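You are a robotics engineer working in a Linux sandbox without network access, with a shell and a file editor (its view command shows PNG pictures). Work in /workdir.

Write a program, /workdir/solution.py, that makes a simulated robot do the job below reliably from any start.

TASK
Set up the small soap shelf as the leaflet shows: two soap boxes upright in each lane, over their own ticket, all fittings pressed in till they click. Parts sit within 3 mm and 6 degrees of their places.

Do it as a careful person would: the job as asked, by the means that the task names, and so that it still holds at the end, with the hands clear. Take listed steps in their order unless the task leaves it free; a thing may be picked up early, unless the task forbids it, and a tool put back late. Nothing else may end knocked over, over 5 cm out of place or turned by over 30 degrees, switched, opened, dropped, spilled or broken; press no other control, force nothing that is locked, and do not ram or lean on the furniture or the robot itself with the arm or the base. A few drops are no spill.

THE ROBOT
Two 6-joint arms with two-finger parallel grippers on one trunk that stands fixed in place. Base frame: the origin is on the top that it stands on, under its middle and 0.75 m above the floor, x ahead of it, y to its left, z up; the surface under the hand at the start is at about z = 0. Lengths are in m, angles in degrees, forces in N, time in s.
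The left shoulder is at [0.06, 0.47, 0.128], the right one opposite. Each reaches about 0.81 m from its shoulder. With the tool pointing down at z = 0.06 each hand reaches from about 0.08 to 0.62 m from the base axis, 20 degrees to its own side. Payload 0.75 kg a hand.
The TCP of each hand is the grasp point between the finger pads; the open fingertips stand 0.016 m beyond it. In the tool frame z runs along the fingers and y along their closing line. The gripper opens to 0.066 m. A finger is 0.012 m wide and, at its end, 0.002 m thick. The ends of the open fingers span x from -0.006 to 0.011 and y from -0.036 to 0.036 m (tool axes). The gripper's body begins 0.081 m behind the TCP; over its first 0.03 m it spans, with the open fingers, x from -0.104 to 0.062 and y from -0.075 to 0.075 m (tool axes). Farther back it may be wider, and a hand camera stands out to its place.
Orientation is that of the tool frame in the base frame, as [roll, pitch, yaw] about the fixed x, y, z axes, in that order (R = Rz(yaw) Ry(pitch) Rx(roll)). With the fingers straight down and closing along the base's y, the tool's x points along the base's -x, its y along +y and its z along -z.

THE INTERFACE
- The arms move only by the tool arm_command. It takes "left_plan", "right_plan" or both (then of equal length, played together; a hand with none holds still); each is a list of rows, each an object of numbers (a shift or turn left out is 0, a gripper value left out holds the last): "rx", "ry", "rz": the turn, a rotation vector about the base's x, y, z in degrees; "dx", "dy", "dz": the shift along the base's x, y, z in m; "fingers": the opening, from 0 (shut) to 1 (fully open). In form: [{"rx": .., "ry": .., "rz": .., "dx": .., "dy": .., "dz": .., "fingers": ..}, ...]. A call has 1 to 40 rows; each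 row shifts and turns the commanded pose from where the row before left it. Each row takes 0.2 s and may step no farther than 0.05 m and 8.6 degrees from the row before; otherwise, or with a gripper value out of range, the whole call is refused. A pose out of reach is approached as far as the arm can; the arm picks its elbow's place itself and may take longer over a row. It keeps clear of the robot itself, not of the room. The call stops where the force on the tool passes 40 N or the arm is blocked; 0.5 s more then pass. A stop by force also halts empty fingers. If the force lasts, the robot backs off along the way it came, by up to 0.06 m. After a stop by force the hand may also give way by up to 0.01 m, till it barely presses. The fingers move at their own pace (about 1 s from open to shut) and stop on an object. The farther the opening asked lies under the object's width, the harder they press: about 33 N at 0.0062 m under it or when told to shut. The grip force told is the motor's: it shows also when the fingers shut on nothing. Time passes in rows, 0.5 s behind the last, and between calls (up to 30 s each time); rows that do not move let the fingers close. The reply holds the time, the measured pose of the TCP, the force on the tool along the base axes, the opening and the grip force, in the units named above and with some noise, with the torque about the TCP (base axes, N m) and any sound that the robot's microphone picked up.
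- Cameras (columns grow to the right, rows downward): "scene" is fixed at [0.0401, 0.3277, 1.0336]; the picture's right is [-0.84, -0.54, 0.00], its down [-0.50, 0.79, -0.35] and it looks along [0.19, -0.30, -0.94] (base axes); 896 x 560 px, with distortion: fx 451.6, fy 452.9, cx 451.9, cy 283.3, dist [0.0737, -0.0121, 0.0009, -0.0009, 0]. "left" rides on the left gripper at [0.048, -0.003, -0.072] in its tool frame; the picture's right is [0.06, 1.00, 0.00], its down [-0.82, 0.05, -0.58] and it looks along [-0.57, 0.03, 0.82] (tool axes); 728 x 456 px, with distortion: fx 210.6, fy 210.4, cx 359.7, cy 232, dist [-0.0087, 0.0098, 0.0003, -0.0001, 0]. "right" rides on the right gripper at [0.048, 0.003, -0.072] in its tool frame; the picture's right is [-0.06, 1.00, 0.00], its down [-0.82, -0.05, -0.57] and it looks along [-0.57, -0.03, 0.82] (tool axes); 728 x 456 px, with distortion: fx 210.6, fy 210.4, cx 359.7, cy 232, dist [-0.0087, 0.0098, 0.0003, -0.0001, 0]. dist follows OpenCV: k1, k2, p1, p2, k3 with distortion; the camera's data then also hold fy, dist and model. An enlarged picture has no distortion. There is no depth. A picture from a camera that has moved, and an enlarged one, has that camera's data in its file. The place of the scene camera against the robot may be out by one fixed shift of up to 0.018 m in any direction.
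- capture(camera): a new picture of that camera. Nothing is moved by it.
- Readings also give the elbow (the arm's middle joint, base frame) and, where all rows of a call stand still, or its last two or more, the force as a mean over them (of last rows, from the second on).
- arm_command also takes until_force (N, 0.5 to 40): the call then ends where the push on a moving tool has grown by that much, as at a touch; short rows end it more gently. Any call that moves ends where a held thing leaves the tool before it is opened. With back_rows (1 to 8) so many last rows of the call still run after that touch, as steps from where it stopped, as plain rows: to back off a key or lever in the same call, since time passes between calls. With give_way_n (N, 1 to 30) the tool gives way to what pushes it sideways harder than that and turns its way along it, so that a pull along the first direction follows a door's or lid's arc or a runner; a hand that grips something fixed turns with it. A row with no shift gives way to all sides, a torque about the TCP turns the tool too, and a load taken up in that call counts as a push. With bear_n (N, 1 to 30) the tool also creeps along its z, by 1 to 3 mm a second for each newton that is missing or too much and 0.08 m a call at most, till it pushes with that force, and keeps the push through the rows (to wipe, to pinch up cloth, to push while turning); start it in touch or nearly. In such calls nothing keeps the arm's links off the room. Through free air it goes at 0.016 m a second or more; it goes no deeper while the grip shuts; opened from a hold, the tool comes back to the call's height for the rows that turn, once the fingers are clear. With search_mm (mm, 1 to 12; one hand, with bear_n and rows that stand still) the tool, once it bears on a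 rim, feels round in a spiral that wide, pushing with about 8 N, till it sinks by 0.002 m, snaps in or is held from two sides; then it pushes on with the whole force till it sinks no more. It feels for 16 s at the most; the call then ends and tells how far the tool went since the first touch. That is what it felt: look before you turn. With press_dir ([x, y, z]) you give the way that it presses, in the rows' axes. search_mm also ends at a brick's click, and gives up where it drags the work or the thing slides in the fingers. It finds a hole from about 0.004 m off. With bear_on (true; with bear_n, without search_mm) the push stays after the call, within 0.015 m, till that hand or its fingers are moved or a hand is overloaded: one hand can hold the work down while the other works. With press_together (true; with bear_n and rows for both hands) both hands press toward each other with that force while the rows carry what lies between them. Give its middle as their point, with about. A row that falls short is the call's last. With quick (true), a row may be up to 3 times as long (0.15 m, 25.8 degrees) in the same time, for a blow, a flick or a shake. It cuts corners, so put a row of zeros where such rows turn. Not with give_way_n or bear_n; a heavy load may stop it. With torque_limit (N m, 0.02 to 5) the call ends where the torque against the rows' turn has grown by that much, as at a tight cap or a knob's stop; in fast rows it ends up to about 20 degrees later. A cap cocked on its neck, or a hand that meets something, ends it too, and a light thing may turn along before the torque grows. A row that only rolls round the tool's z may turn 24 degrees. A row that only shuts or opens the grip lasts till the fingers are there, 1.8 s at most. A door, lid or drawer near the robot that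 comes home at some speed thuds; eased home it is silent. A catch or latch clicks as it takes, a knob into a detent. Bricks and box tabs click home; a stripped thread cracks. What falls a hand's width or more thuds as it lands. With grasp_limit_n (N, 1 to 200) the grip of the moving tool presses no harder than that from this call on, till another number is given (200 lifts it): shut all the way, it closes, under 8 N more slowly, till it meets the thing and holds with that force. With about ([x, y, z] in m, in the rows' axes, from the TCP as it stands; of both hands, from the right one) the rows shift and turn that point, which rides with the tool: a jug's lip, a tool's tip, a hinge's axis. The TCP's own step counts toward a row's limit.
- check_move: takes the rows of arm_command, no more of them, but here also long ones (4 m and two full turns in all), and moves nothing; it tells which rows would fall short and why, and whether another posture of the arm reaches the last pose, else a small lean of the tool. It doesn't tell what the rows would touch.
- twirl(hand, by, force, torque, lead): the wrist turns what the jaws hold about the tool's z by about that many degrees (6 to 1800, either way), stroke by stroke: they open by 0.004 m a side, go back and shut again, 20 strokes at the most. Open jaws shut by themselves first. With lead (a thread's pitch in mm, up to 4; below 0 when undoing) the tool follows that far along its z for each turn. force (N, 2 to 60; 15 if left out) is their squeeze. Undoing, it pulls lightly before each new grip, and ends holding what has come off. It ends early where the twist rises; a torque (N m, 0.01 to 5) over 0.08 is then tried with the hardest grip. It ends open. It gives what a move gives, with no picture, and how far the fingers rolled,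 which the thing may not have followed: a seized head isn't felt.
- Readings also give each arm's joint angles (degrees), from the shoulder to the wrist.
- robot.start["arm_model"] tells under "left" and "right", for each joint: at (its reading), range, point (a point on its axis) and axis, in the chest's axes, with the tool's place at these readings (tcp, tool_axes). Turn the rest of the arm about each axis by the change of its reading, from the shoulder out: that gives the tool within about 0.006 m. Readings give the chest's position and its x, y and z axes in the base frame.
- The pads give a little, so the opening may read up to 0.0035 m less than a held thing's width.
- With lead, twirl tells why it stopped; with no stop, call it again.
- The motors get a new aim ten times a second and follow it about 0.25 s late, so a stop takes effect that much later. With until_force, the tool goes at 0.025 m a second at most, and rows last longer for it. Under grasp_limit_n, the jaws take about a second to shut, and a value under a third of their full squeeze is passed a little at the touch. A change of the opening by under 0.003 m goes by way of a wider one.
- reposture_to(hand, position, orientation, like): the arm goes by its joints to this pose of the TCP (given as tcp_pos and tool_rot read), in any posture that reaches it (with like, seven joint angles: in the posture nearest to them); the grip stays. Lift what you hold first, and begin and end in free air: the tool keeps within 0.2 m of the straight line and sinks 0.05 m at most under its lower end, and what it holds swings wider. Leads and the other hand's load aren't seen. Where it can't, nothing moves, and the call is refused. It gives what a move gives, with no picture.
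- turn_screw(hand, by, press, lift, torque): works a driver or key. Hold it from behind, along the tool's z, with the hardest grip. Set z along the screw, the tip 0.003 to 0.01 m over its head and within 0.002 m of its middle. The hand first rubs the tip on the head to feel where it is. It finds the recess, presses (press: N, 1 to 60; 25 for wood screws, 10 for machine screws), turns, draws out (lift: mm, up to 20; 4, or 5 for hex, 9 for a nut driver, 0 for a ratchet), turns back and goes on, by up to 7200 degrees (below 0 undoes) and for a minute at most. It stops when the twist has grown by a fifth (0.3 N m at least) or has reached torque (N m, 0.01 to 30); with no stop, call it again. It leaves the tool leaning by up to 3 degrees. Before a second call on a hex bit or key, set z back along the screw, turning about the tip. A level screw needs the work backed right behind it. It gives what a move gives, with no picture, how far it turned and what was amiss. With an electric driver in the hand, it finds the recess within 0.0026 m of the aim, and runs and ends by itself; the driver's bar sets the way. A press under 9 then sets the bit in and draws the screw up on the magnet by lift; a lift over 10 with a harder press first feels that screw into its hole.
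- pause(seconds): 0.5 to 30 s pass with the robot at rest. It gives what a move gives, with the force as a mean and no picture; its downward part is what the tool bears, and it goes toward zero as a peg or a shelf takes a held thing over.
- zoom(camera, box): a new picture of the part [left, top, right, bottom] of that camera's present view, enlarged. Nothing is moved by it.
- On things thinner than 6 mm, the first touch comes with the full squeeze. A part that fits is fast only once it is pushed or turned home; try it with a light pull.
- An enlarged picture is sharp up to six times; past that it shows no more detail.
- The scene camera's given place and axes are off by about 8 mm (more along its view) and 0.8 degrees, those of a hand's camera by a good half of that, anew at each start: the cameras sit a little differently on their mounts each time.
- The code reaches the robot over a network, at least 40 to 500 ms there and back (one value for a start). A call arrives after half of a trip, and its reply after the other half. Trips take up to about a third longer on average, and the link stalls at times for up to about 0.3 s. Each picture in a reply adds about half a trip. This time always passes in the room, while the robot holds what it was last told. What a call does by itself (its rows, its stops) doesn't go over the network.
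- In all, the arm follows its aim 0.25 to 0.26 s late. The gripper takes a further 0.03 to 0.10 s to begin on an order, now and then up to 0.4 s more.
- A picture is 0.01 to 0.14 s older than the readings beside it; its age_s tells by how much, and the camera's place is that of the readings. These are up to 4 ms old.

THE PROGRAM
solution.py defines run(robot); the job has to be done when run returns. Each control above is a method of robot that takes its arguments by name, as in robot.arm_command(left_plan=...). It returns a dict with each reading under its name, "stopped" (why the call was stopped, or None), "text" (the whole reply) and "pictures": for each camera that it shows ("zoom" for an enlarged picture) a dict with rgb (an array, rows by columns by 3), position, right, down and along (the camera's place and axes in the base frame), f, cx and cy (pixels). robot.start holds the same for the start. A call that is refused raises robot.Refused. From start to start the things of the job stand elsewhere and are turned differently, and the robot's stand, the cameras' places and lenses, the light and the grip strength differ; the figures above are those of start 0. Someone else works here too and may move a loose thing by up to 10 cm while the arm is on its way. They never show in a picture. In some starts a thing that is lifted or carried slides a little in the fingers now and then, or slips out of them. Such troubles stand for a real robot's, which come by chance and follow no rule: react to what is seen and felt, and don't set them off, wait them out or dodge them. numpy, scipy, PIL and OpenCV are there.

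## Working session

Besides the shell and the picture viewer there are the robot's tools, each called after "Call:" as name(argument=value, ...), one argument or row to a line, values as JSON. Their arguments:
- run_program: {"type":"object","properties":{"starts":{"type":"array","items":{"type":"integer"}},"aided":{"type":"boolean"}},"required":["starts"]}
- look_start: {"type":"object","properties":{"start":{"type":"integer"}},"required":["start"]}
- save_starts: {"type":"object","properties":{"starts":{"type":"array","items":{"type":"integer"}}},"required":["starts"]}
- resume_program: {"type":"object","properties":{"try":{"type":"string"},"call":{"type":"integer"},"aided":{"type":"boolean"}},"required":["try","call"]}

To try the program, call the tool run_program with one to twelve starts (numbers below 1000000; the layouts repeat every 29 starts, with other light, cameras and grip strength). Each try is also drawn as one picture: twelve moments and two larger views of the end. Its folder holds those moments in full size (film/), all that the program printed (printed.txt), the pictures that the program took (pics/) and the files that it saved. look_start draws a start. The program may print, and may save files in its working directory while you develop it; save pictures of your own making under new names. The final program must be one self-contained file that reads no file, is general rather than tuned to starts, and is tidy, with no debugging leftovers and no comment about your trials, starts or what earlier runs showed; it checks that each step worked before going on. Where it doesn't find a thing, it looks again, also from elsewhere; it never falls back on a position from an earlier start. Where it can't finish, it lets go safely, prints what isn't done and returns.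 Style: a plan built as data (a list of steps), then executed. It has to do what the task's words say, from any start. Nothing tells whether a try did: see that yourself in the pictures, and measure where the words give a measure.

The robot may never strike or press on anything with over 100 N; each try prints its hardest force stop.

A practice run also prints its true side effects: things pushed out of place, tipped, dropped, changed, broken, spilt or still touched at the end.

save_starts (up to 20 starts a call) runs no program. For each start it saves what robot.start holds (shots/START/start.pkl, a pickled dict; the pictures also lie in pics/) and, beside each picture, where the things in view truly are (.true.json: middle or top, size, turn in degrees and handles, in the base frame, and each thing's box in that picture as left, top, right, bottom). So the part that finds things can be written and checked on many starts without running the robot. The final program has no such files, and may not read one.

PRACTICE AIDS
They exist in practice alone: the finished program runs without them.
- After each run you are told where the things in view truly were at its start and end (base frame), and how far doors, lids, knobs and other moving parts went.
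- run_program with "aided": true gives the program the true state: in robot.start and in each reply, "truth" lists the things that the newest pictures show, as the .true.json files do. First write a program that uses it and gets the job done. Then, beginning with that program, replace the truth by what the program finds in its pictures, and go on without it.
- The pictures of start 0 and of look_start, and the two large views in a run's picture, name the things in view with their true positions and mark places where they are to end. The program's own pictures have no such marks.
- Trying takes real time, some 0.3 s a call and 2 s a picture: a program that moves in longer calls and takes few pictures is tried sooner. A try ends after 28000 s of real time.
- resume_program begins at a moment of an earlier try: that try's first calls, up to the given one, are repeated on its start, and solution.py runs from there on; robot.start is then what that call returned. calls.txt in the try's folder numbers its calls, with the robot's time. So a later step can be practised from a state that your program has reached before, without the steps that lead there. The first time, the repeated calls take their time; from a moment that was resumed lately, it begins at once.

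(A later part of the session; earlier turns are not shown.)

```bash
cd /workdir; cat src/g_world.py src/h_plan.py
```

```text
# ---------------------------------------------------------------- what stands on the table

CELL = 5 * MM
CELL_X, CELL_Y = np.arange(-0.06, 0.86, CELL), np.arange(-0.7, 0.86, CELL)
CELLS = np.stack(np.meshgrid(CELL_X, CELL_Y, [0.0], indexing="ij"), -1)[:, :, 0]
STAND = Shape(
    [prism(arc((0, 0), 55, 0, 315, 8), (0, 60), 2), block((-200, 32), both(32), (0, 600))]
    + [solid for y in both(SHOULDER[1] / MM) for solid in (
        prism(arc((SHOULDER[0] / MM, y), 108, 22.5, 337.5, 8), (0, 22), 2),
        prism(arc((SHOULDER[0] / MM, y), 66, 22.5, 337.5, 8), (0, 160), 2))], spacing=12 * MM)


def room(back, left, foot, span):
    """The two walls, and the leaflet that leans back from its foot (mm)."""
    return Shape([block((back, back + 100), (-900, left), (0, 700)),
                  block((-300, back), (left, left + 100), (0, 700)),
                  prism([(foot, 0), (foot + 140, 265), (back, 265), (back, 0)], span, 1)], spacing=12 * MM)


def table_counts(views, points):
    """In how many pictures the table shows at each point, or behind it."""
    counts = np.zeros(points.shape[:-1], int)
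    for view in views:
        pixels = view.project(points)
        near = np.linalg.norm(points - view.pose[:3, 3], axis=-1) < 0.7
        counts += near & view.sees(pixels) & pick_pixels(~grown(~view.mask("table"), 1), pixels)
    return counts


def bare_cells(views):
    return cv2.morphologyEx(np.uint8(table_counts(views, CELLS) > 0), cv2.MORPH_OPEN, np.ones((3, 3))) > 0


class World:
    """The room, the base and the parts, as far as they are known."""

    def __init__(self):
        self.room = room(630, 585, 440, (-300, 350))        # the space that is safe until it is seen
        self.base, self.things = None, []
        self.clutter = np.zeros((0, 3))
        self.mishaps = []                                   # the tool's poses at which a move has failed

    @property
    def fixed(self):
        base = [] if self.base is None else [(BASE, self.base)]
        return [(self.room, np.eye(4)), (STAND, np.eye(4))] + base

    @property
    def loose(self):
        return [thing for thing in self.things if not thing.fitted]

    def near(self, point, besides=None, reach=0.2):
        return [thing for thing in self.things
                if thing is not besides and np.linalg.norm(thing.middle - point) < reach]

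    def add(self, thing):
        """Take in a part that is found late, and so was taken for clutter."""
        self.things.append(thing)
        self.clutter = self.clutter[thing.kind.shape.distance(apply(inverse(thing.pose), self.clutter)) > 0.03]

    def having(self, things):
        other = copy.copy(self)
        other.things = things
        return other

    def at_turn_of(self, kind):
        """The last step for a kind of part, and the world as it will be by then."""
        index = max(k for k, step in enumerate(PLAN) if step.kind is kind)
        left = [thing for thing in self.loose if any(step.kind is thing.kind for step in PLAN[index:])]
        return PLAN[index], self.having(
            left + [Thing(step.kind, self.base @ step.seat, True) for step in PLAN[:index]])

    def measure_room(self, views):
        """The walls and the leaflet stand where the bare table ends."""
        bare = bare_cells(views)
        left = np.median(np.where(bare, CELL_Y, 0).max(1)[(CELL_X > 0.25) & (CELL_X < 0.6)])
        ends = np.where(bare, CELL_X[:, None], 0).max(0)
        within = (CELL_Y > -0.45) & (CELL_Y < left - 0.05)
        back = np.percentile(ends[within], 75)
        short = np.r_[0, within & (ends < back - 0.1), 0]
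        runs = np.flatnonzero(np.diff(short)).reshape(-1, 2)
        first, last = max(runs, key=lambda run: run[1] - run[0], default=(0, 1))
        self.room = room(back / MM, left / MM, np.percentile(ends[first:last], 70) / MM,
                         CELL_Y[[first, last]] / MM)

    def measure_clutter(self, views):
        """Whatever else hides the table is in the way too."""
        bodies = self.fixed + [thing.body for thing in self.things]
        hidden = np.zeros(CELLS.shape[:2], int)
        for view in views:
            pixels = view.project(CELLS)
            hidden += view.sees(pixels) & ~pick_pixels(grown(view.paint(bodies), 3), pixels)
        spots = CELLS[cv2.morphologyEx(np.uint8((hidden > 1) & ~bare_cells(views)), cv2.MORPH_OPEN,
                                       np.ones((2, 2))) > 0]
        for shape, placed in bodies:
            spots = spots[shape.distance(apply(inverse(placed), spots + (0, 0, CELL))) > 0.02]
        self.clutter = (spots[:, None] + np.arange(0, 0.15, CELL)[:, None] * (0, 0, 1)).reshape(-1, 3)
        self.carve(views)

    def carve(self, views):
        """Clutter stands only as high as no view of the table passes."""
        cells = tuple(np.rint((self.clutter - CELLS[0, 0])[:, :2] / CELL).astype(int).T)
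        heights, ceiling = self.clutter[:, 2], np.full(CELLS.shape[:2], np.inf)
        np.minimum.at(ceiling, cells, np.where(table_counts(views, self.clutter) > 0, heights, np.inf))
        self.clutter = self.clutter[heights < ceiling[cells]]

    def clearance(self, body, ignore=None, table=True):
        """How much room a placed shape has beyond the margin that each neighbour calls for."""
        shape, placed = body
        margins = zip(self.fixed, (10 * MM, 8 * MM, 1 * MM))
        margins = [*margins, *((thing.body, (1 if thing.fitted else 4) * MM)
                               for thing in self.things if thing is not ignore)]
        least = min(gap(body, other) - margin for other, margin in margins)
        if table:
            least = min(least, apply(placed, shape.corners)[:, 2].min() - 2 * MM)
        near = self.clutter[(np.abs(self.clutter - placed[:3, 3]) < 0.2).all(1)]
        return min(least, shape.nearest(apply(inverse(placed), near), 0.03) - 6 * MM)

    def arm_clearance(self, arm, q, opening, ignore=None, held=None):
        """The same for an arm, whose gripper must also keep off its links.

        With held, the part that is ignored is in the hand, at that pose in the tool's frame."""
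        tool, (elbow, corner) = arm.forward(q), arm.elbow(q)
        wrist = tool[:3, 3] - tool[:3, 2] * HAND
        links = np.vstack([np.linspace(arm.shoulder, elbow, 10),
                           np.linspace(elbow, wrist + unit(elbow - wrist) * 0.105, 8)])
        hand = gripper(opening)
        bodies = [(hand, tool)] + ([] if held is None else [(ignore.kind.shape, tool @ held)])
        return min(*(self.clearance(body, ignore) for body in bodies),
                   self.room.nearest(np.r_[links, [corner]], 0.1) - 0.045,
                   hand.nearest(apply(inverse(tool), links), 0.1) - 0.025)
# ---------------------------------------------------------------- choosing how to move a part

CARRY = 0.12                # height of the fingertips, and of what they hold, on the way
TILTS = np.r_[-90:-20:10, -20:20:5, 20:91:10]
ASIDE = np.array([(0, 0)] + [spot for far in (8, 16, 28, 42) for spot in arc((0, 0), far, 0, 315, 8)]) * MM


@dataclass(frozen=True, eq=False)
class Hold:
    grip: Grip
    tool: np.ndarray        # the tool's pose in the part's frame
    cost: float = 0.0
    leeway: float = 0.0     # how much of the margins it may use up


@dataclass
class Move:
    arm: Arm
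    thing: Thing
    hold: Hold
    take: list              # the tool's poses from above the part down to it
    opening: float          # of the fingers on that way
    way: list               # the part's poses from above its goal down to it
    step: Step = None       # what it completes; none for a stop on the table


@functools.lru_cache(None)
def holds(kind):
    """All the ways to hold a part with nothing but the pads touching it."""
    found = []
    for grip, sign, tilt in itertools.product(kind.grips, (1, -1), TILTS):
        closing = np.eye(3)[grip.axis] * sign
        axes = np.c_[np.cross(closing, grip.along), closing, grip.along] @ rot_y(tilt * DEG)
        tool = pose(np.array(grip.tips) * MM - axes @ TIPS, axes)
        shut, opened = (gap((gripper(opening), tool), (kind.shape, np.eye(4)), 5 * MM)
                        for opening in (grip.width + 4, grip.width + 10))
        if shut > 0.9 * MM:
            found.append(Hold(grip, tool, grip.cost + 2 * (1 - opened / (5 * MM)) ** 2))
    return found


def suits(hold, rest):
    """Whether a hold comes from above, and clear of the table, when the part lies like this."""
    tool = rest @ hold.tool
    return tool[2, 2] < -0.55 and apply(tool, gripper(hold.grip.opening).corners)[:, 2].min() > 2 * MM


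@functools.lru_cache(None)
def stages(kind):
    """The ways to lie from which a part can be stood up: each with the number of moves that this
    takes, and the holds for the first of them."""
    found, left = [(kind.shape.rests[0], 0, [])], kind.shape.rests[1:]
    for moves in (1, 2):
        useful = [hold for hold in holds(kind) if any(suits(hold, rest) for rest, *_ in found)]
        for rest in left:
            if onward := [hold for hold in useful if suits(hold, rest)]:
                found.append((rest, moves, onward))
        left = [rest for rest in left if not any(rest is stage[0] for stage in found)]
    return found


def way_down(kind, placed):
    """The poses of a part on its way down to the table."""
    top = np.ptp(apply(placed, kind.shape.corners)[:, 2])
    return [raised(placed, height) for height in (max(top - 8 * MM, 40 * MM), 20 * MM, 8 * MM, 0)]


def rise(kind, placed, hold):
    """How far the fingers must rise from a hold to be well above the part."""
    top = apply(placed, kind.shape.corners)[:, 2].max()
    return max(top + 18 * MM - apply(placed @ hold.tool, TIPS)[2], 45 * MM)


def rising(kind, placed, hold, up=(0, 0, 1)):
    return [shifted(placed, np.multiply(up, far)) for far in (rise(kind, placed, hold) / up[2], 20 * MM, 0)]


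def strain(arm, tool, fine=True):
    """How awkward a pose is for an arm; infinite out of reach. A stretched arm is poor at fine work."""
    slant = math.degrees(math.acos(min(-tool[2, 2], 1)))
    if slant > 62:
        return np.inf
    q = arm.backward(tool)
    spare = arm.spare(q) / DEG
    if spare < 1.5:
        return np.inf
    return ((slant / 32) ** 2 + max(1 - spare / 14, 0) ** 2 * 2 + (q[5] / np.pi) ** 2 * 0.3
            + fine * (max(62 - q[2] / DEG, 0) / 14) ** 2)


def within_reach(arm, placed, tool):
    """A part's pose, leant towards the shoulder if the arm that holds it needs that."""
    across = np.cross((0, 0, 1), unit((arm.shoulder - placed[:3, 3]) * (1, 1, 0)))
    for lean in (0, 4, 8, 12):
        leant = pose(placed[:3, 3], cv2.Rodrigues(across * lean * DEG)[0] @ placed[:3, :3])
        if arm.backward(leant @ tool)[2] > LOWEST[2] + 12 * DEG:
            break
    return leant


def squeeze(world, arm, tools, opening, ignore, leeway):
    """How cramped some poses are; infinite where one of them touches."""
    least = 8 * MM
    for tool in tools:
        least = min(least, world.arm_clearance(arm, arm.backward(tool), opening, ignore))
        if least < -leeway:
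            return np.inf
    return (1 - least / (8 * MM)) ** 2 * 2


def climb(world, arm, tool, opening, thing=None, held=None):
    """Postures from a pose up to carrying height, as steep as reach and room allow; none if it is shut in."""
    lowest = apply(tool, TIPS)[2] if held is None else apply(tool @ held, thing.kind.shape.corners)[:, 2].min()
    path, height = [arm.backward(tool)], max(CARRY - lowest, 0)
    needed = min(world.arm_clearance(arm, path[0], opening, thing, held), 0) - 0.1 * MM
    count = int(np.ceil(height / (25 * MM)))
    for _ in range(count):
        for aside in ASIDE:
            higher = shifted(tool, (*aside, height / count))
            q = arm.backward(higher)
            if arm.spare(q) > DEG and world.arm_clearance(arm, q, opening, thing, held) > needed:
                break
        else:
            return None
        path, tool = path + [q], higher
    return path


class Option:
    """A hold at one end of a move. Whether it has room is worked out only when asked."""

    def __init__(self, world, arm, thing, hold, way, opening, extra=0.0):
        self.world, self.arm, self.thing, self.hold = world, arm, thing, hold
        self.way, self.opening = way, opening
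        tool = way[-1] @ hold.tool
        self.strain = strain(arm, tool)
        if self.strain < np.inf:
            self.way = [within_reach(arm, way[0], hold.tool), *way[1:]]
            self.strain = max(self.strain, *(strain(arm, stop @ hold.tool, False) for stop in self.way[:2]))
            self.strain += hold.cost / 2 + extra + 1.5 * sum(
                np.less(apart(tool, mishap), (25 * MM, 14 * DEG)).all() for mishap in world.mishaps)

    def cost(self):
        tools = [stop @ self.hold.tool for stop in self.way[::-1]]
        cost = self.strain + squeeze(self.world, self.arm, tools, self.opening, self.thing, self.hold.leeway)
        free = cost < np.inf and climb(self.world, self.arm, tools[-1], self.opening, self.thing,
                                       inverse(self.hold.tool))
        return cost if free else np.inf


def take_options(world, arms, thing, placed):
    """Ways to take a part; where they are poor, also with the fingers leaning, which tip it a little."""
    options, top = [], apply(placed, thing.kind.shape.corners)[:, 2].max()
    for leans in ((0,), (-8, 8), (-16, 16)):
        for arm, hold, lean in itertools.product(arms, holds(thing.kind), leans):
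            grip = hold.grip
            tips, axis = np.array(grip.tips) * MM, np.cross(placed[2, :3], np.eye(3)[grip.axis])
            tipped = placed @ pose(tips) @ from_twist(np.r_[0, 0, 0, axis * lean * DEG]) @ pose(-tips)
            opening = grip.opening + 2 * round((top - apply(placed, tips)[2]) / MM * abs(lean) * DEG)
            up = unit((0, 0, 1) - placed[:3, grip.axis] * placed[2, grip.axis])
            if (tipped @ hold.tool)[2, 2] < -0.4 and up[2] > 0.6 and opening <= FULL_OPENING:
                options.append(Option(world, arm, thing, hold, rising(thing.kind, tipped, hold, up), opening,
                                      abs(lean) / 6))
        options = [option for option in options if option.strain < np.inf]
        if cheapest([[option] for option in options], 2.5)[1]:
            break
    return options


def seat_options(world, arms, thing, step, choice):
    turns = [np.eye(4)] + [flat(0, 0, np.pi)] * thing.kind.two_faced
    options = (Option(world, arm, thing, hold, [world.base @ step.seat @ stop @ turn for stop in step.way],
                      step.opening(hold.grip))
               for arm in arms for hold in choice for turn in turns)
    return [option for option in options if option.strain < np.inf]


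def pairs(takes, puts):
    """The moves that use one arm and one hold at both ends."""
    by_hold = {}
    for put in puts:
        by_hold.setdefault((put.arm, put.hold), []).append(put)
    return [(take, put) for take in takes for put in by_hold.get((take.arm, take.hold), ())]


def cheapest(chains, limit=np.inf):
    """The chain of options that costs least, with its cost."""
    best = (limit, None)
    for bound, chain in sorted(((sum(o.strain for o in chain), chain) for chain in chains),
                               key=lambda item: item[0]):
        if bound >= best[0]:
            break
        for option in chain:
            bound += option.cost - option.strain
            if bound >= best[0]:
                break
        else:
            best = (bound, chain)
    return best


def free_places(world, thing):
    """Where on the table a thing could stand, each with how crowded it is there."""
    spots = np.array(list(itertools.product(np.arange(0.14, 0.6, 0.04), np.arange(-0.38, 0.4, 0.04), [0])))
    room = np.full(len(spots), 0.09)
    for shape, placed in world.fixed + [other.body for other in world.things if other is not thing]:
        room = np.minimum(room, shape.distance(apply(inverse(placed), spots + (0, 0, CELL))))
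    return [(flat(x, y, yaw * DEG), (0.09 - free) * 20)
            for (x, y, _), free in zip(spots, room) if free > 0.03 for yaw in range(0, 360, 30)]


def best_of(options, count, limit):
    chosen = []
    for option in sorted(options, key=lambda option: option.strain):
        if len(chosen) < count and option.strain < limit and option.cost < limit:
            chosen.append(option)
    return chosen


def stop_over(world, later, thing, takes, rest, onward, limit, keep_off):
    """The cheapest move to the table after which one of the onward holds can take the part later on."""
    ranked = []
    for spot, crowding in free_places(world, thing) if takes and onward else ():
        if keep_off is None or np.linalg.norm(spot[:3, 3] - keep_off) > 0.17:
            placed = spot @ rest
            first = min(take.cost + strain(take.arm, placed @ take.hold.tool) for take in takes)
            if first < limit:
                second = min(cost + strain(arm, placed @ hold.tool) for arm, hold, cost in onward)
                ranked.append((crowding + first + second, crowding, placed))
    best = (limit, None)
    for rank, (bound, crowding, placed) in enumerate(sorted(ranked, key=lambda item: item[0])[:600]):
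        if bound >= best[0] - 0.3 or (best[1] and rank > 60):
            break
        if world.clearance((thing.kind.shape, raised(placed, MM)), thing, table=False) < 12 * MM:
            continue
        down = way_down(thing.kind, placed)
        first, chain = cheapest(pairs(takes, [
            Option(world, take.arm, thing, take.hold, down, take.hold.grip.opening, crowding)
            for take in takes]), best[0])
        if chain:
            second, goes_on = cheapest(
                ([Option(later, arm, thing, hold, rising(thing.kind, placed, hold), hold.grip.opening, cost)]
                 for arm, hold, cost in onward), best[0] - first)
            if goes_on:
                best = (first + second, as_move(*chain))
    return best


def relay(world, later, arms, thing, step, limit, keep_off=None):
    """The cheapest move to a stop on the table from which a part can later go to its place.

    A fallen part that cannot be stood up at once is turned part of the way."""
    takes, best = take_options(world, arms, thing, thing.pose), (limit, None)
    for rest, moves, choice in stages(thing.kind)[:1 if thing.upright else None]:
        if moves:
            onward = [(arm, hold, 5 * moves) for arm in arms for hold in choice]
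        else:
            onward = [(arm, put.hold, put.cost) for arm in arms for put in best_of(
                seat_options(later, [arm], thing, step, holds(thing.kind)), 5, limit)]
        fitting = best_of([take for take in takes if suits(take.hold, rest)], 14, limit)
        best = min(best, stop_over(world, later, thing, fitting, rest, onward, best[0], keep_off),
                   key=lambda found: found[0])
    return best


def as_move(take, put, step=None):
    return Move(take.arm, take.thing, take.hold, [stop @ take.hold.tool for stop in take.way],
                take.opening, put.way, step)


def easiest_take(world, arms, thing):
    return cheapest([option] for option in take_options(world, arms, thing, thing.pose))[0]


def fetching(world, arms, thing, limit, keep_off=None):
    """A move that brings a part to where it is easy to take when its turn comes."""
    step, later = world.at_turn_of(thing.kind)
    return relay(world, later, arms, thing, step, limit, keep_off)[1]


def early_move(world, arms):
    """A move for a part that the shelf would hem in before its turn, if there is one."""
    for thing in world.loose:
        then = easiest_take(world.at_turn_of(thing.kind)[1], arms, thing)
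        if then > 4 and then > easiest_take(world, arms, thing) + 2:
            move = fetching(world, arms, thing, 20)
            if move:
                return move


def next_move(world, arms, step):
    """The best move towards a step: straight to its place, to a stop on the table, or making room."""
    parts = [thing for thing in world.loose if thing.kind is step.kind]
    parts = [thing for thing in parts if gap(thing.body, (BASE, world.base)) < 3 * MM
             or thing.middle[2] > 0.055 or not thing.upright] or parts
    cost, chain = cheapest([pair for thing in parts if thing.upright for pair in pairs(
        take_options(world, arms, thing, thing.pose), seat_options(world, arms, thing, step, holds(step.kind)))])
    move = chain and as_move(*chain, step)
    for thing in parts:
        if cost > 4:
            longer, first = relay(world, world, arms, thing, step, min(cost - 2, 20))
            if first:
                cost, move = longer + 2, first
    for thing in parts:
        for other in sorted(world.loose, key=lambda other: np.linalg.norm(other.middle - thing.middle))[1:5]:
            if not move and easiest_take(
                    world.having([t for t in world.things if t is not other]), arms, thing) < np.inf:
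                move = fetching(world, arms, other, 20, thing.middle)
    if not move:
        raise Trouble(f"no {step.kind.name} can be brought to its place")
    return move


def ways_on(world, load, step):
    """The way for a part that is in the hand already: to a step's place, or else to the table."""
    arm, thing = load.arm, load.thing
    hold = Hold(load.grip, inverse(load.pose), leeway=1.5 * MM)
    if step:
        _, chain = cheapest([option] for option in seat_options(world, [arm], thing, step, [hold]))
        if chain:
            return chain[0].way, step
    places = [(spot @ rest, crowding + 5 * moves) for rest, moves, _ in stages(thing.kind) if suits(hold, rest)
              for spot, crowding in free_places(world, thing)]
    _, chain = cheapest(
        [Option(world, arm, thing, hold, way_down(thing.kind, placed), load.grip.opening, cost)]
        for placed, cost in places + load.stop_over
        if world.clearance((thing.kind.shape, raised(placed, MM)), thing, table=False) > 12 * MM)
    if not chain:
        raise Trouble(f"there is no room to set the {thing.kind.name} down")
    return chain[0].way, None


def route(world, arm, start, goal, opening, thing=None, held=None):
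    """Postures that lead from one to another clear of everything, as directly as can be."""
    def room(path):
        least = 0.02
        for a, b in zip(path, path[1:]):
            for q in np.linspace(a, b, int(np.abs((b - a) * (2, 2, 2, 1, 1, 0.5)).max() / (6 * DEG)) + 2)[1:-1]:
                least = min(least, world.arm_clearance(arm, q, opening, thing, held))
        return least

    def drawn_in(q):
        return np.r_[q[0], PARKED[1:5], q[5]]

    middle = (start + goal) / 2
    paths = [[start, goal], [start, arm.backward(raised(arm.forward(middle), 0.04)), goal],
             [start, middle - (12 * DEG, 0, 0, 0, 0, 0), goal],
             [start, drawn_in(middle), goal], [start, drawn_in(start), drawn_in(goal), goal]]
    rooms = []
    for path in paths:
        rooms.append(room(path) if min(map(arm.spare, path[1:-1]), default=1) > 0 else -1)
        if rooms[-1] > 8 * MM:
            break
    if max(rooms) < min(world.arm_clearance(arm, start, opening, thing, held), 0) - 4 * MM:
        raise NoWay(f"no free way for the {arm.side} arm")
    return paths[int(np.argmax(rooms))][1:]


def vantages(world, arm, target, count, besides=()):
    """Some postures, unlike each other and those besides, from which the camera sees a point."""
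    found = []
    for yaw, tilt, lean, side, far in itertools.product(
            range(0, 360, 24), (-30, -15, 0, 20), (-15, 0, 15), (-0.6, 0, 0.6), (0.24, 0.3)):
        axes = pointing_down(yaw * DEG, tilt * DEG, lean * DEG)
        tool = pose(target - axes @ apply(arm.mount, unit(np.array([side, -0.55, 1])) * far), axes)
        if tool[2, 3] > CARRY + 0.03 and arm.spare(q := arm.backward(tool)) > 5 * DEG:
            found.append(q)
    chosen = []
    while found and len(chosen) < count:
        others = np.array([*besides, *chosen] or [PARKED])
        unlike = np.linalg.norm((np.array(found)[:, None] - others) * (2, 2, 2, 2, 2, 0.6), axis=2).min(1)
        q = found.pop(int(unlike.argmax()))
        if world.arm_clearance(arm, q, FULL_OPENING) > 15 * MM:
            chosen.append(q)
    return sorted(chosen, key=lambda q: q[5])
```

```bash
cd /workdir; cat src/i_job.py
```

```text
# ---------------------------------------------------------------- the work

# Postures from which each hand looks over its half of the table: waist, radius, tilt and roll.
SWEEP = [(75, 0.38, 5, 0), (42, 0.42, 15, 0), (20, 0.41, 18, 0), (0, 0.40, 20, 0), (14, 0.45, 0, -90),
         (5, 0.38, 5, -90), (8, 0.28, 0, -90), (15, 0.36, 10, 0), (45, 0.31, 0, 0), (88, 0.31, 0, 0),
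         (90, 0.32, 0, 165), (55, 0.33, 0, 165), (15, 0.35, 0, 165)]


@dataclass
class Load:
    arm: Arm
    thing: Thing
    grip: Grip
    pose: np.ndarray        # of the part in the tool's frame
    stop_over: list         # the place on the table that it is bound for, if any, with what that is worth
    tries: int = 0          # how often it has been offered to its place


class Job:
    def __init__(self, robot):
        self.arms = [Arm(robot, side) for side in ("left", "right")]
        for arm in self.arms:
            arm.gains = white_balance(robot.start["pictures"][arm.side]["rgb"])
        self.world = World()
        self.busy = self.arms[0]    # the arm that worked last
        self.focus = None           # where to look after some trouble
        self.attempt = []           # the tool's pose that is being tried, if any
        self.load = None
        self.retreat = None         # in a tight place: the pose to go back to, and how wide to open
        self.done = []

    # getting about

    def travel(self, arm, tool, opening=None):
        """Rise, cross over and come down to a pose; the other arm makes room first."""
        for other in self.arms:
            if other is not arm:
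                self.park(other)
        self.cross(arm, tool, opening)

    def cross(self, arm, tool, opening=None):
        load = self.load if self.load and self.load.arm is arm else None
        hand = (round(max(arm.opening, opening or 0)), *((load.thing, load.pose) if load else ()))
        up, down = (climb(self.world, arm, end, *hand) for end in (arm.tool, tool))
        if not (up and down):
            raise NoWay(f"no room for the {arm.side} arm above its work")
        arm.go(up[1:] + route(self.world, arm, up[-1], down[-1], *hand) + down[-2::-1], opening)

    def park(self, arm):
        if np.abs(arm.read - PARKED).max() > 8 * DEG:
            self.cross(arm, arm.forward(PARKED + arm.offsets))

    # looking

    def sweep(self):
        views = []
        for arm in self.arms:
            self.park(arm)
        for arm in self.arms:
            for waist, radius, tilt, roll in SWEEP:
                facing = rot_z(arm.sign * waist * DEG)
                arm.go([arm.posture(pose(arm.shoulder * (1, 1, 0) + facing @ (radius, 0, 0.23),
                                         facing @ rot_y(-tilt * DEG) @ pointing_down(arm.sign * roll * DEG)))],
                       FULL_OPENING)
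                views.append(arm.look())
            arm.go([PARKED])
        return views

    def survey(self):
        """Find the base, calibrate both arms by it, then measure all that stands on the table."""
        world, sightings = self.world, []
        for arm in self.arms:
            arm.go([PARKED])
        views = self.sweep()
        world.base = search_base(views)

        def sight(view):
            view.arm.locate(view)
            if (np.linalg.norm(view.pose[:3, 3] - world.base[:3, 3]) < 0.42
                    and len(outline_in(view, base_traces(SLOTS), world.base, ())[0]) > 300):
                known = sum(seen[0].arm is view.arm for seen in sightings)
                fit = locate_base(view, world.base, (36 if known < 4 else 20) * MM)
                if fit.support > 0.7:
                    sightings.append(sighting(view, fit))
                    world.base = calibrate(self.arms, world.base, sightings)

        for view in sorted(views, key=lambda view: np.linalg.norm(view.pose[:3, 3] - world.base[:3, 3])):
            sight(view)
        for arm in self.arms:
            arm.looked = [view.read + arm.offsets for view, *_ in sightings if view.arm is arm]
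            for view in self.look_at(arm, world.base[:3, 3], 6):
                views.append(view)
                sight(view)
            if sum(view.arm is arm for view, *_ in sightings) < 4:
                raise Trouble(f"the {arm.side} hand does not see the base well enough")
        for view in views:
            view.arm.locate(view)
        world.measure_room(views)
        world.things = list(find_things(views, world.fixed, []))
        world.measure_clutter(views)
        self.focus = world.base[:3, 3]

    def take_in(self, views):
        """Forget the loose things that these pictures show to be gone, and add the new ones."""
        world = self.world

        def borne_out(thing, unseen):
            others = [other for other in world.things if other is not thing]
            return agreement(nearest_views(views, thing.middle), thing, others, unseen)

        world.things = [thing for thing in world.things if thing.fitted or borne_out(thing, 1.0) > 0.6]
        world.carve(views)
        for new in find_changes(views, world.fixed, world.things):
            alike = [thing for thing in world.things if thing.kind is new.kind]
            world.add(new)
            if len(alike) >= new.kind.count:
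                world.things.remove(min((thing for thing in alike + [new] if not thing.fitted),
                                        key=lambda thing: borne_out(thing, 0.7)))
        DEV.world(self, views)

    def look_at(self, arm, point, count):
        """Take pictures of a point from some sides that the hand has not seen it from."""
        for q in vantages(self.world, arm, point * (1, 1, 0), count, arm.looked[-12:]):
            arm.looked.append(q)
            try:
                self.travel(arm, arm.forward(q), FULL_OPENING)
            except NoWay:
                continue
            yield arm.look()

    def look_around(self, point):
        """Take in what stands round a point, and look farther while a part is missing."""
        views = []
        for arms, count in (([self.busy], 4), (self.arms, 5), ([], 0)):
            for arm in arms:
                views += self.look_at(arm, point, count)
            if not arms:
                views += self.sweep()
            self.take_in(views)
            if not wanting(self.world.things):
                return

    def refit(self, view, thing):
        """Fit a thing that rests on something, near where it is thought to be."""
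        traces, hiders = thing.kind.traces, self.world.near(thing.middle, thing)
        rise, tilt = (0.6, 0.7) if thing.upright else (2, 3)
        fits = []
        for turn in (0,) if thing.kind.two_faced or not thing.upright else (0, np.pi):
            guess = thing.pose @ flat(0, 0, turn)
            for reach, swing, step in ((21, 12, 3), (6, 3, 1.5)):
                guess = slide_to_edges([view], traces, guess, hiders, reach * MM, swing * DEG, step * MM)
            prior = spread(np.array((8, 8, rise)) * MM, np.array((tilt, tilt, 8)) * DEG, guess[:3, :3])
            fits.append(fit_edges([view], traces, guess, prior, hiders))
        return max(fits, key=lambda fit: fit.support * (fit.count > 20))

    def measure_load(self, view):
        """See how the part sits between the fingers: as it was gripped, unless it clearly has slid."""
        load = self.load
        hiders = self.world.near(view.tool[:3, 3], load.thing, 0.3)

        def fit_from(held, slide, turn):
            prior = spread(np.array((slide, 0.7, slide)) * MM, np.array((1.5, turn, 1.5)) * DEG, held[:3, :3],
                           apply(inverse(held), TIPS))
            return fit_edges([view], load.thing.kind.traces, view.tool @ held, prior, hiders)

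        def merit(fit):
            return fit.count * (1.7 - 0.7 / max(fit.support, 0.01))

        fit = fit_from(load.pose, 0.9, 2)
        if fit.support < 0.7:
            down = unit(view.tool[2, :3] * (-1, 0, -1)) * MM
            slid = max((fit_from(pose(TIPS + down * far, rot_y(turn * DEG)) @ pose(-TIPS) @ load.pose, 2, 4)
                        for far, turn in itertools.product((0, 4.5, 9, -5), (0, -8, 8))), key=merit)
            if merit(slid) > merit(fit) + 0.25 * slid.count and slid.support > min(0.8, fit.support + 0.3):
                fit = slid
        DEV.held(view, load, fit)
        if fit.support < 0.45:
            raise Trouble(f"the {load.thing.kind.name} does not sit in the fingers as it should")
        load.pose = inverse(view.tool) @ fit.pose
        load.thing.pose = fit.pose

    def measure_base(self, view):
        """The base's pose as this picture has it, by the empty slots and the fittings."""
        base = self.world.base
        empty = [step.place[:2] + step.slot for step in PLAN if step.slot and step not in self.done]
        near = self.world.near(base[:3, 3], reach=0.25)
        traces = [outline_in(view, base_traces(empty), base, near)]
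        for thing in near:
            if thing.fitted and thing.kind not in BOXES.values():
                point, out, colours = outline_in(view, thing.kind.traces, thing.pose,
                                                 [other for other in near if other is not thing])
                on_base = inverse(base) @ thing.pose
                traces.append((apply(on_base, point), out @ on_base[:3, :3].T, colours))
        prior = spread(0.8 * MM, 0.3 * DEG, about=apply(inverse(base), view.pose[:3, 3]))
        fit = fit_edges([view], lambda eye: traces, base, prior, reaches=(2, 1.2, 0.8))
        DEV.base(view, self, traces, fit)
        return fit.pose if fit.support > 0.45 and fit.count > 30 else base

    # handling

    def follow(self, arm, tool, within=2.2 * MM):
        """Move carefully to a pose near things, and make sure that nothing was in the way."""
        for _ in range(4):
            arm.go(arm.line(tool), pace=0.015)
            DEV.moved(arm, tool)
            miss = apply(arm.tool, TIPS) - apply(tool, TIPS)
            if np.linalg.norm(miss[:2]) < within and abs(miss[2]) < within + 0.8 * MM:
                return
        if np.linalg.norm(miss) > 5 * MM:
            raise Trouble("something is in the way of the hand")

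    def pick(self, move):
        arm, thing, grip = move.arm, move.thing, move.hold.grip
        self.busy, self.focus = arm, thing.middle
        self.travel(arm, move.take[0], FULL_OPENING)
        view = arm.look()
        fit = self.refit(view, thing)
        DEV.seen(view, self, thing, fit)
        shift, turn = apart(thing.pose, fit.pose)
        change, thing.pose = fit.pose @ inverse(thing.pose), fit.pose
        if fit.support < 0.55 or shift > 12 * MM or turn > 12 * DEG:
            if fit.support < 0.7:
                self.world.things.remove(thing)
            raise Trouble(f"the {thing.kind.name} is not where it was")
        hover, tool = change @ move.take[0], change @ move.take[-1]
        self.attempt = [tool]
        arm.go(arm.line(hover), move.opening, pace=0.02)
        self.retreat, up = (hover, move.opening), unit((move.take[1] - move.take[2])[:3, 3])
        for height, within in ((24, 3), (9, 2.5), (0, 1.8)):
            self.follow(arm, shifted(tool, up * height * MM), within * MM)
        arm.set_fingers(0)
        DEV.gripped(arm, grip)
        if not grip.least < arm.opening < grip.width + 1.5 + (move.opening - grip.opening) * 0.6:
            raise Trouble(f"the fingers did not close on the {thing.kind.name}")
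        held = inverse(arm.tool) @ tool @ inverse(move.hold.tool)
        held[1, 3] -= apply(held, np.array(grip.tips) * MM)[1]
        self.load = Load(arm, thing, grip, held, [] if move.step else [(move.way[-1], -2)])
        self.back_off(arm)
        self.attempt = []

    def back_off(self, arm):
        """Leave a tight place the way that the hand came in."""
        if self.retreat:
            (tool, _), self.retreat = self.retreat, None
            first = shifted(arm.tool, (tool[:3, 3] - arm.tool[:3, 3]) * (0, 0, 0.45))
            arm.go(arm.line(first, tool), pace=0.012)

    def put(self, way, step):
        """Set the load down along a way: on the shelf, or without a step on the table."""
        load = self.load
        arm, thing = load.arm, load.thing
        load.tries += 1
        self.travel(arm, way[0] @ inverse(load.pose))
        view, planned = arm.look(), load.pose
        self.measure_load(view)
        shift, turn = apart(planned @ pose(thing.kind.shape.middle), load.pose @ pose(thing.kind.shape.middle))
        if shift > 5 * MM or turn > 5 * DEG:
            raise Trouble(f"the {thing.kind.name} has slid in the fingers")
        change = self.measure_base(view) @ inverse(self.world.base) if step else np.eye(4)
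        tools = [change @ stop @ inverse(load.pose) for stop in way]
        opening = step.opening(load.grip) if step else load.grip.opening
        self.retreat, self.attempt = (tools[0], opening), tools[-1:]
        for tool in tools[1:-1]:
            self.follow(arm, tool, (1.3 if step else 3) * MM)
        if step and step.slot:
            self.press(arm, tools[-1])
        else:
            self.lower(arm, tools[-1])
        arm.release(opening)
        DEV.moved(arm, tools[-1], 'released')
        self.load, self.retreat, thing.pose, self.focus = None, None, way[-1], way[-1][:3, 3]
        hold = Hold(load.grip, inverse(load.pose))
        up = thing.pose[:3, 2] if step else np.array([0, 0, 1.0])
        entry = within_reach(arm, shifted(thing.pose, up * rise(thing.kind, thing.pose, hold)), hold.tool)
        arm.go(arm.line(shifted(arm.tool, (way[1] - way[-1])[:3, 3]), entry @ hold.tool), pace=0.012)
        if step:
            self.confirm(arm, thing, step)
        self.attempt = []

    def lower(self, arm, tool):
        """Bring a part down until it stands."""
        arm.go(arm.line(raised(tool, -MM)), pace=0.008, touching=True)
        DEV.moved(arm, tool)
        for _ in range(3):
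            height = arm.tool[2, 3]
            arm.push(2.2)
            DEV.moved(arm, tool)
            if height - MM < arm.tool[2, 3] < tool[2, 3] + 2.5 * MM:
                break
        if apart(arm.tool, tool)[0] > 5 * MM:
            raise Trouble(f"the {self.load.thing.kind.name} does not come down as it should")
        arm.relax(1.0)
        DEV.moved(arm, tool)

    def press(self, arm, tool):
        """Push a fitting home until it clicks."""
        name, arm.clicks = self.load.thing.kind.name, []
        arm.go(arm.line(tool), pace=0.008, touching=True)
        DEV.moved(arm, tool)
        for _ in range(7):
            miss = apply(arm.tool, TIPS) - apply(tool, TIPS)
            if arm.clicked or arm.force[2] > 25:
                break
            if miss[2] > 5 * MM and (np.linalg.norm(miss[:2]) > 2.4 * MM or arm.force[2] > 14):
                raise Trouble(f"the {name} has met the rim of its slot")
            arm.push(4.5)
            DEV.moved(arm, tool)
        if not arm.clicked:
            raise Trouble(f"the {name} does not click")
        arm.relax(2.5)
        DEV.moved(arm, tool)

    def confirm(self, arm, thing, step):
        """A fitting must not have popped out again; a box must be seen to stand in its place."""
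        thing.pose = self.world.base @ step.seat
        if step.slot and not arm.clicked:
            raise Trouble(f"the {thing.kind.name} has popped out again")
        if not step.slot:
            arm.set_fingers(FULL_OPENING)
            view, others = arm.look(), self.world.near(thing.middle, thing)
            seen = max(agreement([view], Thing(thing.kind, thing.pose @ flat(0, back * MM)), others)
                       for back in (0, 3, 6))
            DEV.check(view, self, thing, seen)
            if seen < 0.55:
                raise Trouble(f"the {thing.kind.name} does not stand in its place")
        thing.fitted = True
        self.done.append(step)

    def get_clear(self):
        """Stop pushing, notice a lost load, and leave any tight place."""
        arm = self.busy
        arm.relax()
        if self.load and arm.opening < self.load.grip.least:
            self.world.things.remove(self.load.thing)
            self.load, self.focus = None, apply(arm.tool, TIPS)
        if not self.load:
            arm.set_fingers(self.retreat[1] if self.retreat else FULL_OPENING)
        self.back_off(arm)

    def recover(self):
        self.get_clear()
        if not self.load:
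            self.look_around(self.focus)

    def advance(self, step):
        """Make one move towards a step."""
        load = self.load
        if load:
            goes_on = load.thing.kind is step.kind and not load.stop_over and load.tries < 4
            self.put(*ways_on(self.world, load, step if goes_on else None))
        else:
            self.focus = min((thing.middle for thing in self.world.loose if thing.kind is step.kind),
                             key=lambda middle: np.linalg.norm(middle - self.focus), default=self.focus)
            move = step is PLAN[0] and early_move(self.world, self.arms)
            move = move or next_move(self.world, self.arms, step)
            DEV.move(self, step, move)
            self.pick(move)
            self.put(move.way, move.step)

    def carry_out(self, step):
        troubles, shaken = 0, False
        for _ in range(20):
            try:
                if shaken:
                    self.recover()
                shaken = False
                self.advance(step)
            except Trouble as trouble:
                print(f"At {step}: {trouble}.")
                DEV.trouble(self, trouble)
                self.world.mishaps += self.attempt
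                self.attempt, troubles, shaken = [], troubles + 1, True
            if step in self.done:
                return
            if troubles > 9:
                break
        raise Trouble(f"{step} could not be placed")

    def inspect(self):
        """Look the shelf over; a step whose part is not seen in its place is not done."""
        views = list(self.look_at(self.busy, self.world.base[:3, 3], 3))
        for step in PLAN:
            *others, part = sorted(self.world.things, key=lambda thing: -np.linalg.norm(
                (self.world.base @ step.seat - thing.pose)[:3, 3]))
            DEV.log('  inspect', step, round(agreement(views, part, others, 1.0), 2))
            if agreement(views, part, others, 1.0) < 0.4:
                self.done.remove(step)

    def let_go(self):
        """Set down what is still held, and bring both hands clear."""
        for _ in range(3):
            try:
                self.get_clear()
                if self.load:
                    self.put(*ways_on(self.world, self.load, None))
                for arm in self.arms:
                    self.park(arm)
                return
            except Trouble as trouble:
                print(f"While letting go: {trouble}.")


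def run(robot):
    job = Job(robot)
    try:
        job.survey()
        for step in PLAN:
            job.carry_out(step)
        job.inspect()
    except (Trouble, robot.Refused) as trouble:
        print(f"Giving up: {trouble}.")
    job.let_go()
    for step in PLAN:
        if step not in job.done:
            print(f"Not done: {step}.")
    print(f"{len(job.done)} of {len(PLAN)} parts are in place.")
```

```bash
cd /workdir; cat dev/w.py dev/t49.py dev/t14.py dev/whole.py dev/devtools.py dev/fin.py dev/build.py; ls runs
```

```text
from rec1 import *
from devtools import *
def state(path,start):
    st=pickle.load(open(f'/workdir/shots/{start}/start.pkl','rb'))
    class F: 
        Refused=Exception
        def __init__(s): s.start=st
    import os; cwd=os.getcwd(); os.chdir('/tmp'); job=restore(F(),os.path.join(cwd,path),0); os.chdir(cwd); return job
def why(W,arm,q,op,ign=None):
    tool=arm.forward(q); o=[]
    for nm,shape in(('fingers',fingers(op)),*((f'body{i}',Shape([b],5*MM)) for i,b in enumerate(BODY))):
      for (n,b),m in zip(list(zip(('room','stand','base'),W.fixed))+[(t.kind.name,t.body) for t in W.things if t is not ign],[10,8,1]+[1 if t.fitted else 4 for t in W.things if t is not ign]):
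        g=gap((shape,tool),b)
        if g<(m+2)*MM: o.append((nm,n,round(g/MM)))
    elbow,corner=arm.elbow(q); wrist = tool[:3, 3] - tool[:3, 2] * HAND
    l1=np.linspace(arm.shoulder, elbow, 10); l2=np.linspace(elbow, wrist + unit(elbow - wrist) * 0.105, 8)
    for n,g in(('upper',gripper(op).nearest(apply(inverse(tool),l1),.1)-.025),('fore',gripper(op).nearest(apply(inverse(tool),l2),.1)-.025),('elbow',W.room.nearest(np.r_[l1,l2,[corner]],.1)-.045),('clutter',gripper(op).nearest(apply(inverse(tool),W.clutter),.1)-.006),('table',apply(tool,gripper(op).corners)[:,2].min()-.002)):
        if g<.002: o.append((n,round(g/MM)))
    return o
def explain(W,opts,k=8):
    for o in sorted(opts,key=lambda o:o.strain)[:k]: print('  ',o.arm.side,o.hold.grip.tips,round(o.strain,1),round(o.cost,1),slant(o.way[-1]@o.hold.tool),[why(W,o.arm,o.arm.backward(w@o.hold.tool),o.opening,o.thing) for w in (o.way[-1],o.way[0])])
def pic_of(run):
    """call number -> picture number"""
    caps=[r[0] for r in recs(run+'/rec.pkl') if r[1]=='capture']
    nums=sorted({int(os.path.basename(f).split('_')[0]) for f in glob.glob(run+'/pics/*.png')}-{0})
    return dict(zip(caps,nums[-len(caps):]))
from t39 import *
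run='../runs/025_start9'; job=state(run+'/state258.pkl',9); W=job.world; a=job.arms[1]
for x in recs(run+'/rec.pkl'):
    if x[0] in(262,263,265,280,283,298,301,319,334,335,336):
        if x[1]=='arm_command': x[3]['text']=''; a.note(x[3]); q=a.joints; print(x[0],x[3]['right_joint angles'],x[3]['stopped'],[k for k in x[3] if 'right' not in k and 'left' not in k], 'self',why(W,a,q,46,None))
P=pic_of(run); print(P)
t=[t for t in W.things if t.kind is BOXES['lavender'] and not t.upright][0]
V=views_of(run,job,lambda k:k in [P[c] for c in P if c<330])
def ev(view,placed):
    across, heights = np.meshgrid(np.arange(-16, 17, 2), np.arange(5, 47.1, 0.5))
    face_ = np.full_like(heights, 15 * np.sign(apply(inverse(placed), view.pose[:3, 3])[1]))
    pixels = view.project(apply(placed, np.dstack([across, face_, heights]) * MM))
    if not view.sees(pixels).all(): return np.nan
    pale = sample(view.rgb, pixels).min(2).mean(1)
    blank = cv2.morphologyEx(pale[None], cv2.MORPH_CLOSE, np.ones((1, 21)))[0]
    above = heights[:, 0] - heights[np.convolve(blank, np.ones(51), "same").argmax(), 0]
    return (blank - pale) @ (np.clip(above / 3, -1, 1) * (abs(above) < 11)) / (blank.max() + 1)
print(np.array([ev(v,t.pose) for v in V]))
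ims=[face(v,t.pose,np.sign(apply(inverse(t.pose),v.pose[:3,3])[1])) for v in V]; ims+=[ims[0]*0]*(-len(ims)%8)
cv2.imwrite('m.png',np.clip(np.vstack([np.hstack(ims[i:i+8]) for i in range(0,len(ims),8)])*1.3,0,255).astype('u1')[:,:,::-1])
from w import *
import sys,time
from t11 import world_of
def sim(W,arms,tag):
    out=[]; t00=time.process_time()
    def do(m):
        T0=m.thing.pose@m.hold.tool; ld=(m.thing.kind.shape,inverse(m.hold.tool)); note=''
        try:
            h=(m.hold.grip.width,m.thing,inverse(m.hold.tool)); a,b=climb(W,m.arm,m.take[0],*h),climb(W,m.arm,m.way[0]@m.hold.tool,*h); route(W,m.arm,a[-1],b[-1],*h)
        except Trouble as e: note=' ROUTE '+str(e)
        s=f'{m.thing.kind.name}:{m.arm.side[0]}{slant(m.take[-1])}/{slant(m.way[-1]@m.hold.tool)}{"" if m.step else " RELAY"+f1(m.thing.middle[:2]/MM)+f1(m.way[-1][:2,3]/MM)}{note}'
        m.thing.pose=m.way[-1]
        if m.step: m.thing.fitted=True; m.thing.pose=W.base@m.step.seat
        return s
    for k in range(5):
        m=early_move(W,arms)
        if not m: break
        out.append('EARLY '+do(m))
    for step in PLAN:
        for k in range(5):
            t0=time.process_time()
            try: m=next_move(W,arms,step)
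            except Trouble as e: out.append(f'FAIL {step}'); break
            dt=time.process_time()-t0; s=do(m)
            if not m.step or 'ROUTE' in s or dt>8: out.append(s+f' {dt:.0f}s')
            if m.step: break
    print(tag,f'{time.process_time()-t00:.0f}s',out,flush=True)
if __name__=='__main__':
    for x in sys.argv[1:]:
        if x.isdigit():
            run=f'/workdir/runs/010_start{x}'; arms,base,views=load(run,int(x)); sim(world_of(run,base),arms,x)
        else:
            job=state(x,int(x.split('start')[1].split('/')[0])); sim(job.world,job.arms,x)
import sys; sys.path.insert(0,'/workdir/dev')
from devtools import *
def run(robot):
    init=Job.__init__
    def spy(s,r): init(s,r); DEV.job=s
    Job.__init__=spy
    core.run(Counted(robot)); print('cpu',round(time.process_time()))
from load import *
import core,time
KIND={k.name:k for k in KINDS}
def tw(a,b): return to_twist(inverse(a)@b)/[MM,MM,MM,DEG,DEG,DEG]
def f1(a): return '['+' '.join('%.1f'%x for x in a)+']'
def slant(T): return round(np.degrees(np.arccos(min(1,-T[2,2]))))
class Dev:
    job=None; n=0; f=None; frame=np.eye(4); truth=None; tbase=None
    def true(s,thing,p):
        if not s.truth: return ''
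        T=s.truth['things'] if isinstance(s.truth,dict) else s.truth
        for t in T:
            if 'base' in t['name']: s.tbase=flat(*t['centre'][:2],t['yaw']*DEG)
        if s.tbase is None: return ''
        p=s.tbase@inverse(s.job.world.base)@p; m=apply(p,thing.kind.shape.middle)
        T=[t for t in T if thing.kind.name.split()[-1] in t['name']]
        if not T: return ' | no truth'
        t=min(T,key=lambda t:np.linalg.norm(m-t['centre']))
        if np.linalg.norm(m-t['centre'])>.04: return ' | far'
        return f" | true-mine {f1((t['centre']-m)@p[:3,:3]/MM)} yaw {((t['yaw']-yaw_of(p)/DEG+90)%(180 if thing.kind.two_faced else 360)-90):.1f} tilt {t['tilt']} vs {np.degrees(np.arccos(min(1,p[2,2]))):.1f}"
    def log(s,*a):
        if s.f is None: s.f=open('log.txt','w')
        print(*a,file=s.f,flush=True)
    def save(s,tag,img): cv2.imwrite(f'v{s.n:02d}{tag}.jpg',img[:,:,::-1])
    def move(s,job,step,m):
        s.n+=1; s.job=job; s.frame=job.world.base
        s.log(f'#{s.n} call {s.calls()} t={m.arm.reply["t"]:.0f} {step} {m.arm.side} {"final" if m.step else "RELAY to "+f1(m.way[-1][:3,3]/MM)} from {f1(m.thing.middle/MM)} tips {m.hold.grip.tips} slant {slant(m.thing.pose@m.hold.tool)}/{slant(m.way[-1]@m.hold.tool)}')
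        s.dump(job)
        for t in job.world.things: t.logged=1
    def calls(s): return getattr(s.job.arms[0].robot,'n','?')
    def dump(s,job):
        w=job.world
        pickle.dump(dict(base=w.base,arms=[(a.offsets,a.mount,a.gains,a.aim) for a in job.arms],things=[(t.kind.name,t.pose,t.fitted) for t in w.things],room=[x.corners for x in w.room.solids],clutter=w.clutter.astype('f4'),done=[PLAN.index(d) for d in job.done]),open(f'state{s.calls()}.pkl','wb'))
    def seen(s,view,job,thing,fit):
        s.log(f'  seen {fit.support:.2f} {fit.count} {f1(tw(thing.pose,fit.pose))}'+s.true(thing,fit.pose)); s.save('a',draw(view,thing.kind.traces,fit.pose,job.world.near(thing.middle,thing)))
    def held(s,view,load,fit):
        pickle.dump(dict(side=load.arm.side,kind=load.thing.kind.name,pose=load.pose,tool=view.tool,cam=view.pose,opening=view.opening,gains=load.arm.gains,truth=s.truth,base=s.job.world.base,grip=(load.grip.axis,load.grip.tips),rgb=cv2.imencode('.png',np.uint8(np.clip(view.rgb,0,255)))[1],focal=view.focal,centre=view.centre,empty=np.packbits(view.empty)),open(f'held{s.calls()}.pkl','wb'))
        s.log(f'  held {fit.support:.2f} {fit.count} {f1(tw(view.tool@load.pose,fit.pose))} open {load.arm.opening:.1f}'+s.true(load.thing,fit.pose)); s.img=draw(view,load.thing.kind.traces,fit.pose); s.save('b',s.img)
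    def base(s,view,job,traces,fit):
        at=np.eye(4); at[:3,3]=apply(inverse(job.world.base),view.tool[:3,3])*(1,1,0)
        s.log(f'  base {fit.support:.2f} {fit.count} {f1(tw(job.world.base@at,fit.pose@at))}'); s.save('b',draw(view,lambda eye:traces,fit.pose,(),img=s.img,col=(255,0,255)))
    def moved(s,arm,tool,heard=''):
        R=s.frame[:3,:3]; s.log(f'    at {f1((apply(arm.tool,TIPS)-apply(tool,TIPS))@R/MM)} {f1(turn_between(tool,arm.tool)@R/DEG)} F {f1(arm.force@R)} {heard.strip()}')
    def world(s,job,views):
        s.log('  world: wanting',[k.name for k in wanting(job.world.things)],[(t.kind.name,f1(t.middle/MM),'up' if t.upright else 'LYING') for t in job.world.things if not t.fitted and getattr(t,'logged',0)==0 or not t.upright])
        for t in job.world.things: t.logged=1
    def trouble(s,job,t):
        s.log(f'  TROUBLE at call {s.calls()}: {t}; open {job.busy.opening:.1f} tips {f1(apply(job.busy.tool,TIPS)/MM)}')
        if getattr(s,'stop',0): raise SystemExit
    def gripped(s,arm,grip): s.log(f'  gripped {arm.opening:.1f} of {grip.width} F {arm.reply[arm.side+"_grip_force"]}')
    def check(s,view,job,thing,seen):
        s.log(f'  check {seen:.2f}'+s.true(thing,thing.pose)); s.save('c',draw(view,thing.kind.traces,thing.pose,job.world.near(thing.middle,thing)))
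DEV=core.DEV=Dev()
class Counted:
    def __init__(s,robot,n=0): s.r=robot; s.n=n; s.start=robot.start; s.Refused=robot.Refused; s.rec=open('rec.pkl','wb')
    def __getattr__(s,k):
        def call(**kw):
            s.n+=1; t0=time.time(); r=getattr(s.r,k)(**kw)
            pickle.dump((s.n,k,kw,{a:b for a,b in r.items() if a not in('pictures','text')},[(a.aim,) for a in DEV.job.arms] if DEV.job else 0,time.time()-t0),s.rec); s.rec.flush()
            if r.get('truth'): DEV.truth=r['truth']
            if 'heard' in r['text'] or r['stopped']: DEV.log('    >> call',s.n,k,(r['stopped'] or '')[:90],r['text'].partition('heard')[2].strip().split('\n')[0])
            return r
        return call
def restore(robot,path,n):
    d=pickle.load(open(path,'rb')); robot.start.setdefault('pictures',{})
    for side in('left','right'): robot.start['pictures'].setdefault(side,{'rgb':np.zeros((4,4,3),'u1')})
    job=Job(Counted(robot,n)); w=job.world; w.base=d['base']
    for a,c in zip(job.arms,d['arms']):
        a.offsets,a.mount,a.gains=c[:3]
        if len(c)>3 and abs(c[3]-a.aim).max()<2*DEG: a.aim=c[3]
        elif n: print('aim differs',a.side,(c[3]-a.aim)/DEG)
    w.things=[Thing(KIND[k],p,f) for k,p,f in d['things']]; w.room=Shape([Solid(c/MM) for c in d['room']],12*MM); w.clutter=d['clutter']; job.focus=w.base[:3,3]; job.done=[PLAN[i] for i in d['done']]
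    DEV.job=job
    return job
Dev.tumbled=lambda s,t,sc:sc>.62 and s.log('    tumbled',t.kind.name,f1(t.middle/MM),f1(t.pose[2,:3]),round(sc,2))
from rec1 import *
from devtools import f1
def final(run):
    "last known true place of each thing against its seat"
    seats={}; base=None
    for n,k,kw,r,aims,dt in recs(run+'/rec.pkl'):
        T=r.get('truth') or []
        T=T['things'] if isinstance(T,dict) else T
        for t in T:
            if 'base' in t['name']: base=flat(*t['centre'][:2],t['yaw']*DEG)
        if base is None: continue
        for t in T:
            p=apply(inverse(base),t['centre'])/MM
            c=[(np.linalg.norm(p-s.place-s.kind.shape.middle/MM),i) for i,s in enumerate(PLAN) if s.kind.name.split()[-1] in t['name'] and (s.kind.colour not in LANES or s.kind.colour in t['name'])]
            if c and min(c)[0]<14:
                i=min(c)[1]; seats[i]=(n,p-PLAN[i].place-PLAN[i].kind.shape.middle/MM,(t['yaw']-yaw_of(base)/DEG+90)%(180 if PLAN[i].kind.two_faced else 360)-90,t['tilt'])
    return seats
if __name__=='__main__':
  for run in sys.argv[1:]:
    S=final(run); print(run[-12:],'boxes',' '.join(f1(S[i][1])+'%.0f'%S[i][2] for i in range(7,13) if i in S),'| odd',[(i,n,f1(d),round(y),t) for i,(n,d,y,t) in S.items() if not 7<=i<13 and (np.abs(d).max()>1.4 or abs(y)>2 or t>2)],'unseen',[i for i in range(19) if i not in S])
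import glob,re
head=open('/workdir/src/0_head.txt').read()
src=head+'\n\n'.join(open(f).read() for f in sorted(glob.glob('/workdir/src/[a-z]_*.py')))
src=''.join(l for l in src.splitlines(True) if not l.strip().startswith('DEV.'))
assert 'DEV' not in src
compile(src,'solution.py','exec'); open('/workdir/final.py','w').write(src)
print(len(src.splitlines()),'lines; longest',max(map(len,src.splitlines())))
002_start1
003_start3
004_start0
004_start1
005_start0
005_start2
005_start3
005_start4
005_start5
005_start6
005_start7
006_start7
007_start10
007_start11
008_start15
009_start7
010_start0
010_start15
010_start16
010_start17
010_start2
010_start9
011_start0
012_start3
013_start3
014_start3
015_start3
016_start3
017_start0
017_start1
017_start2
017_start4
018_start3
018_start5
018_start6
018_start7
019_start16
019_start17
019_start8
019_start9
020_start9
021_start9
022_start9
023_start9
024_start9
025_start9
026_start9
```

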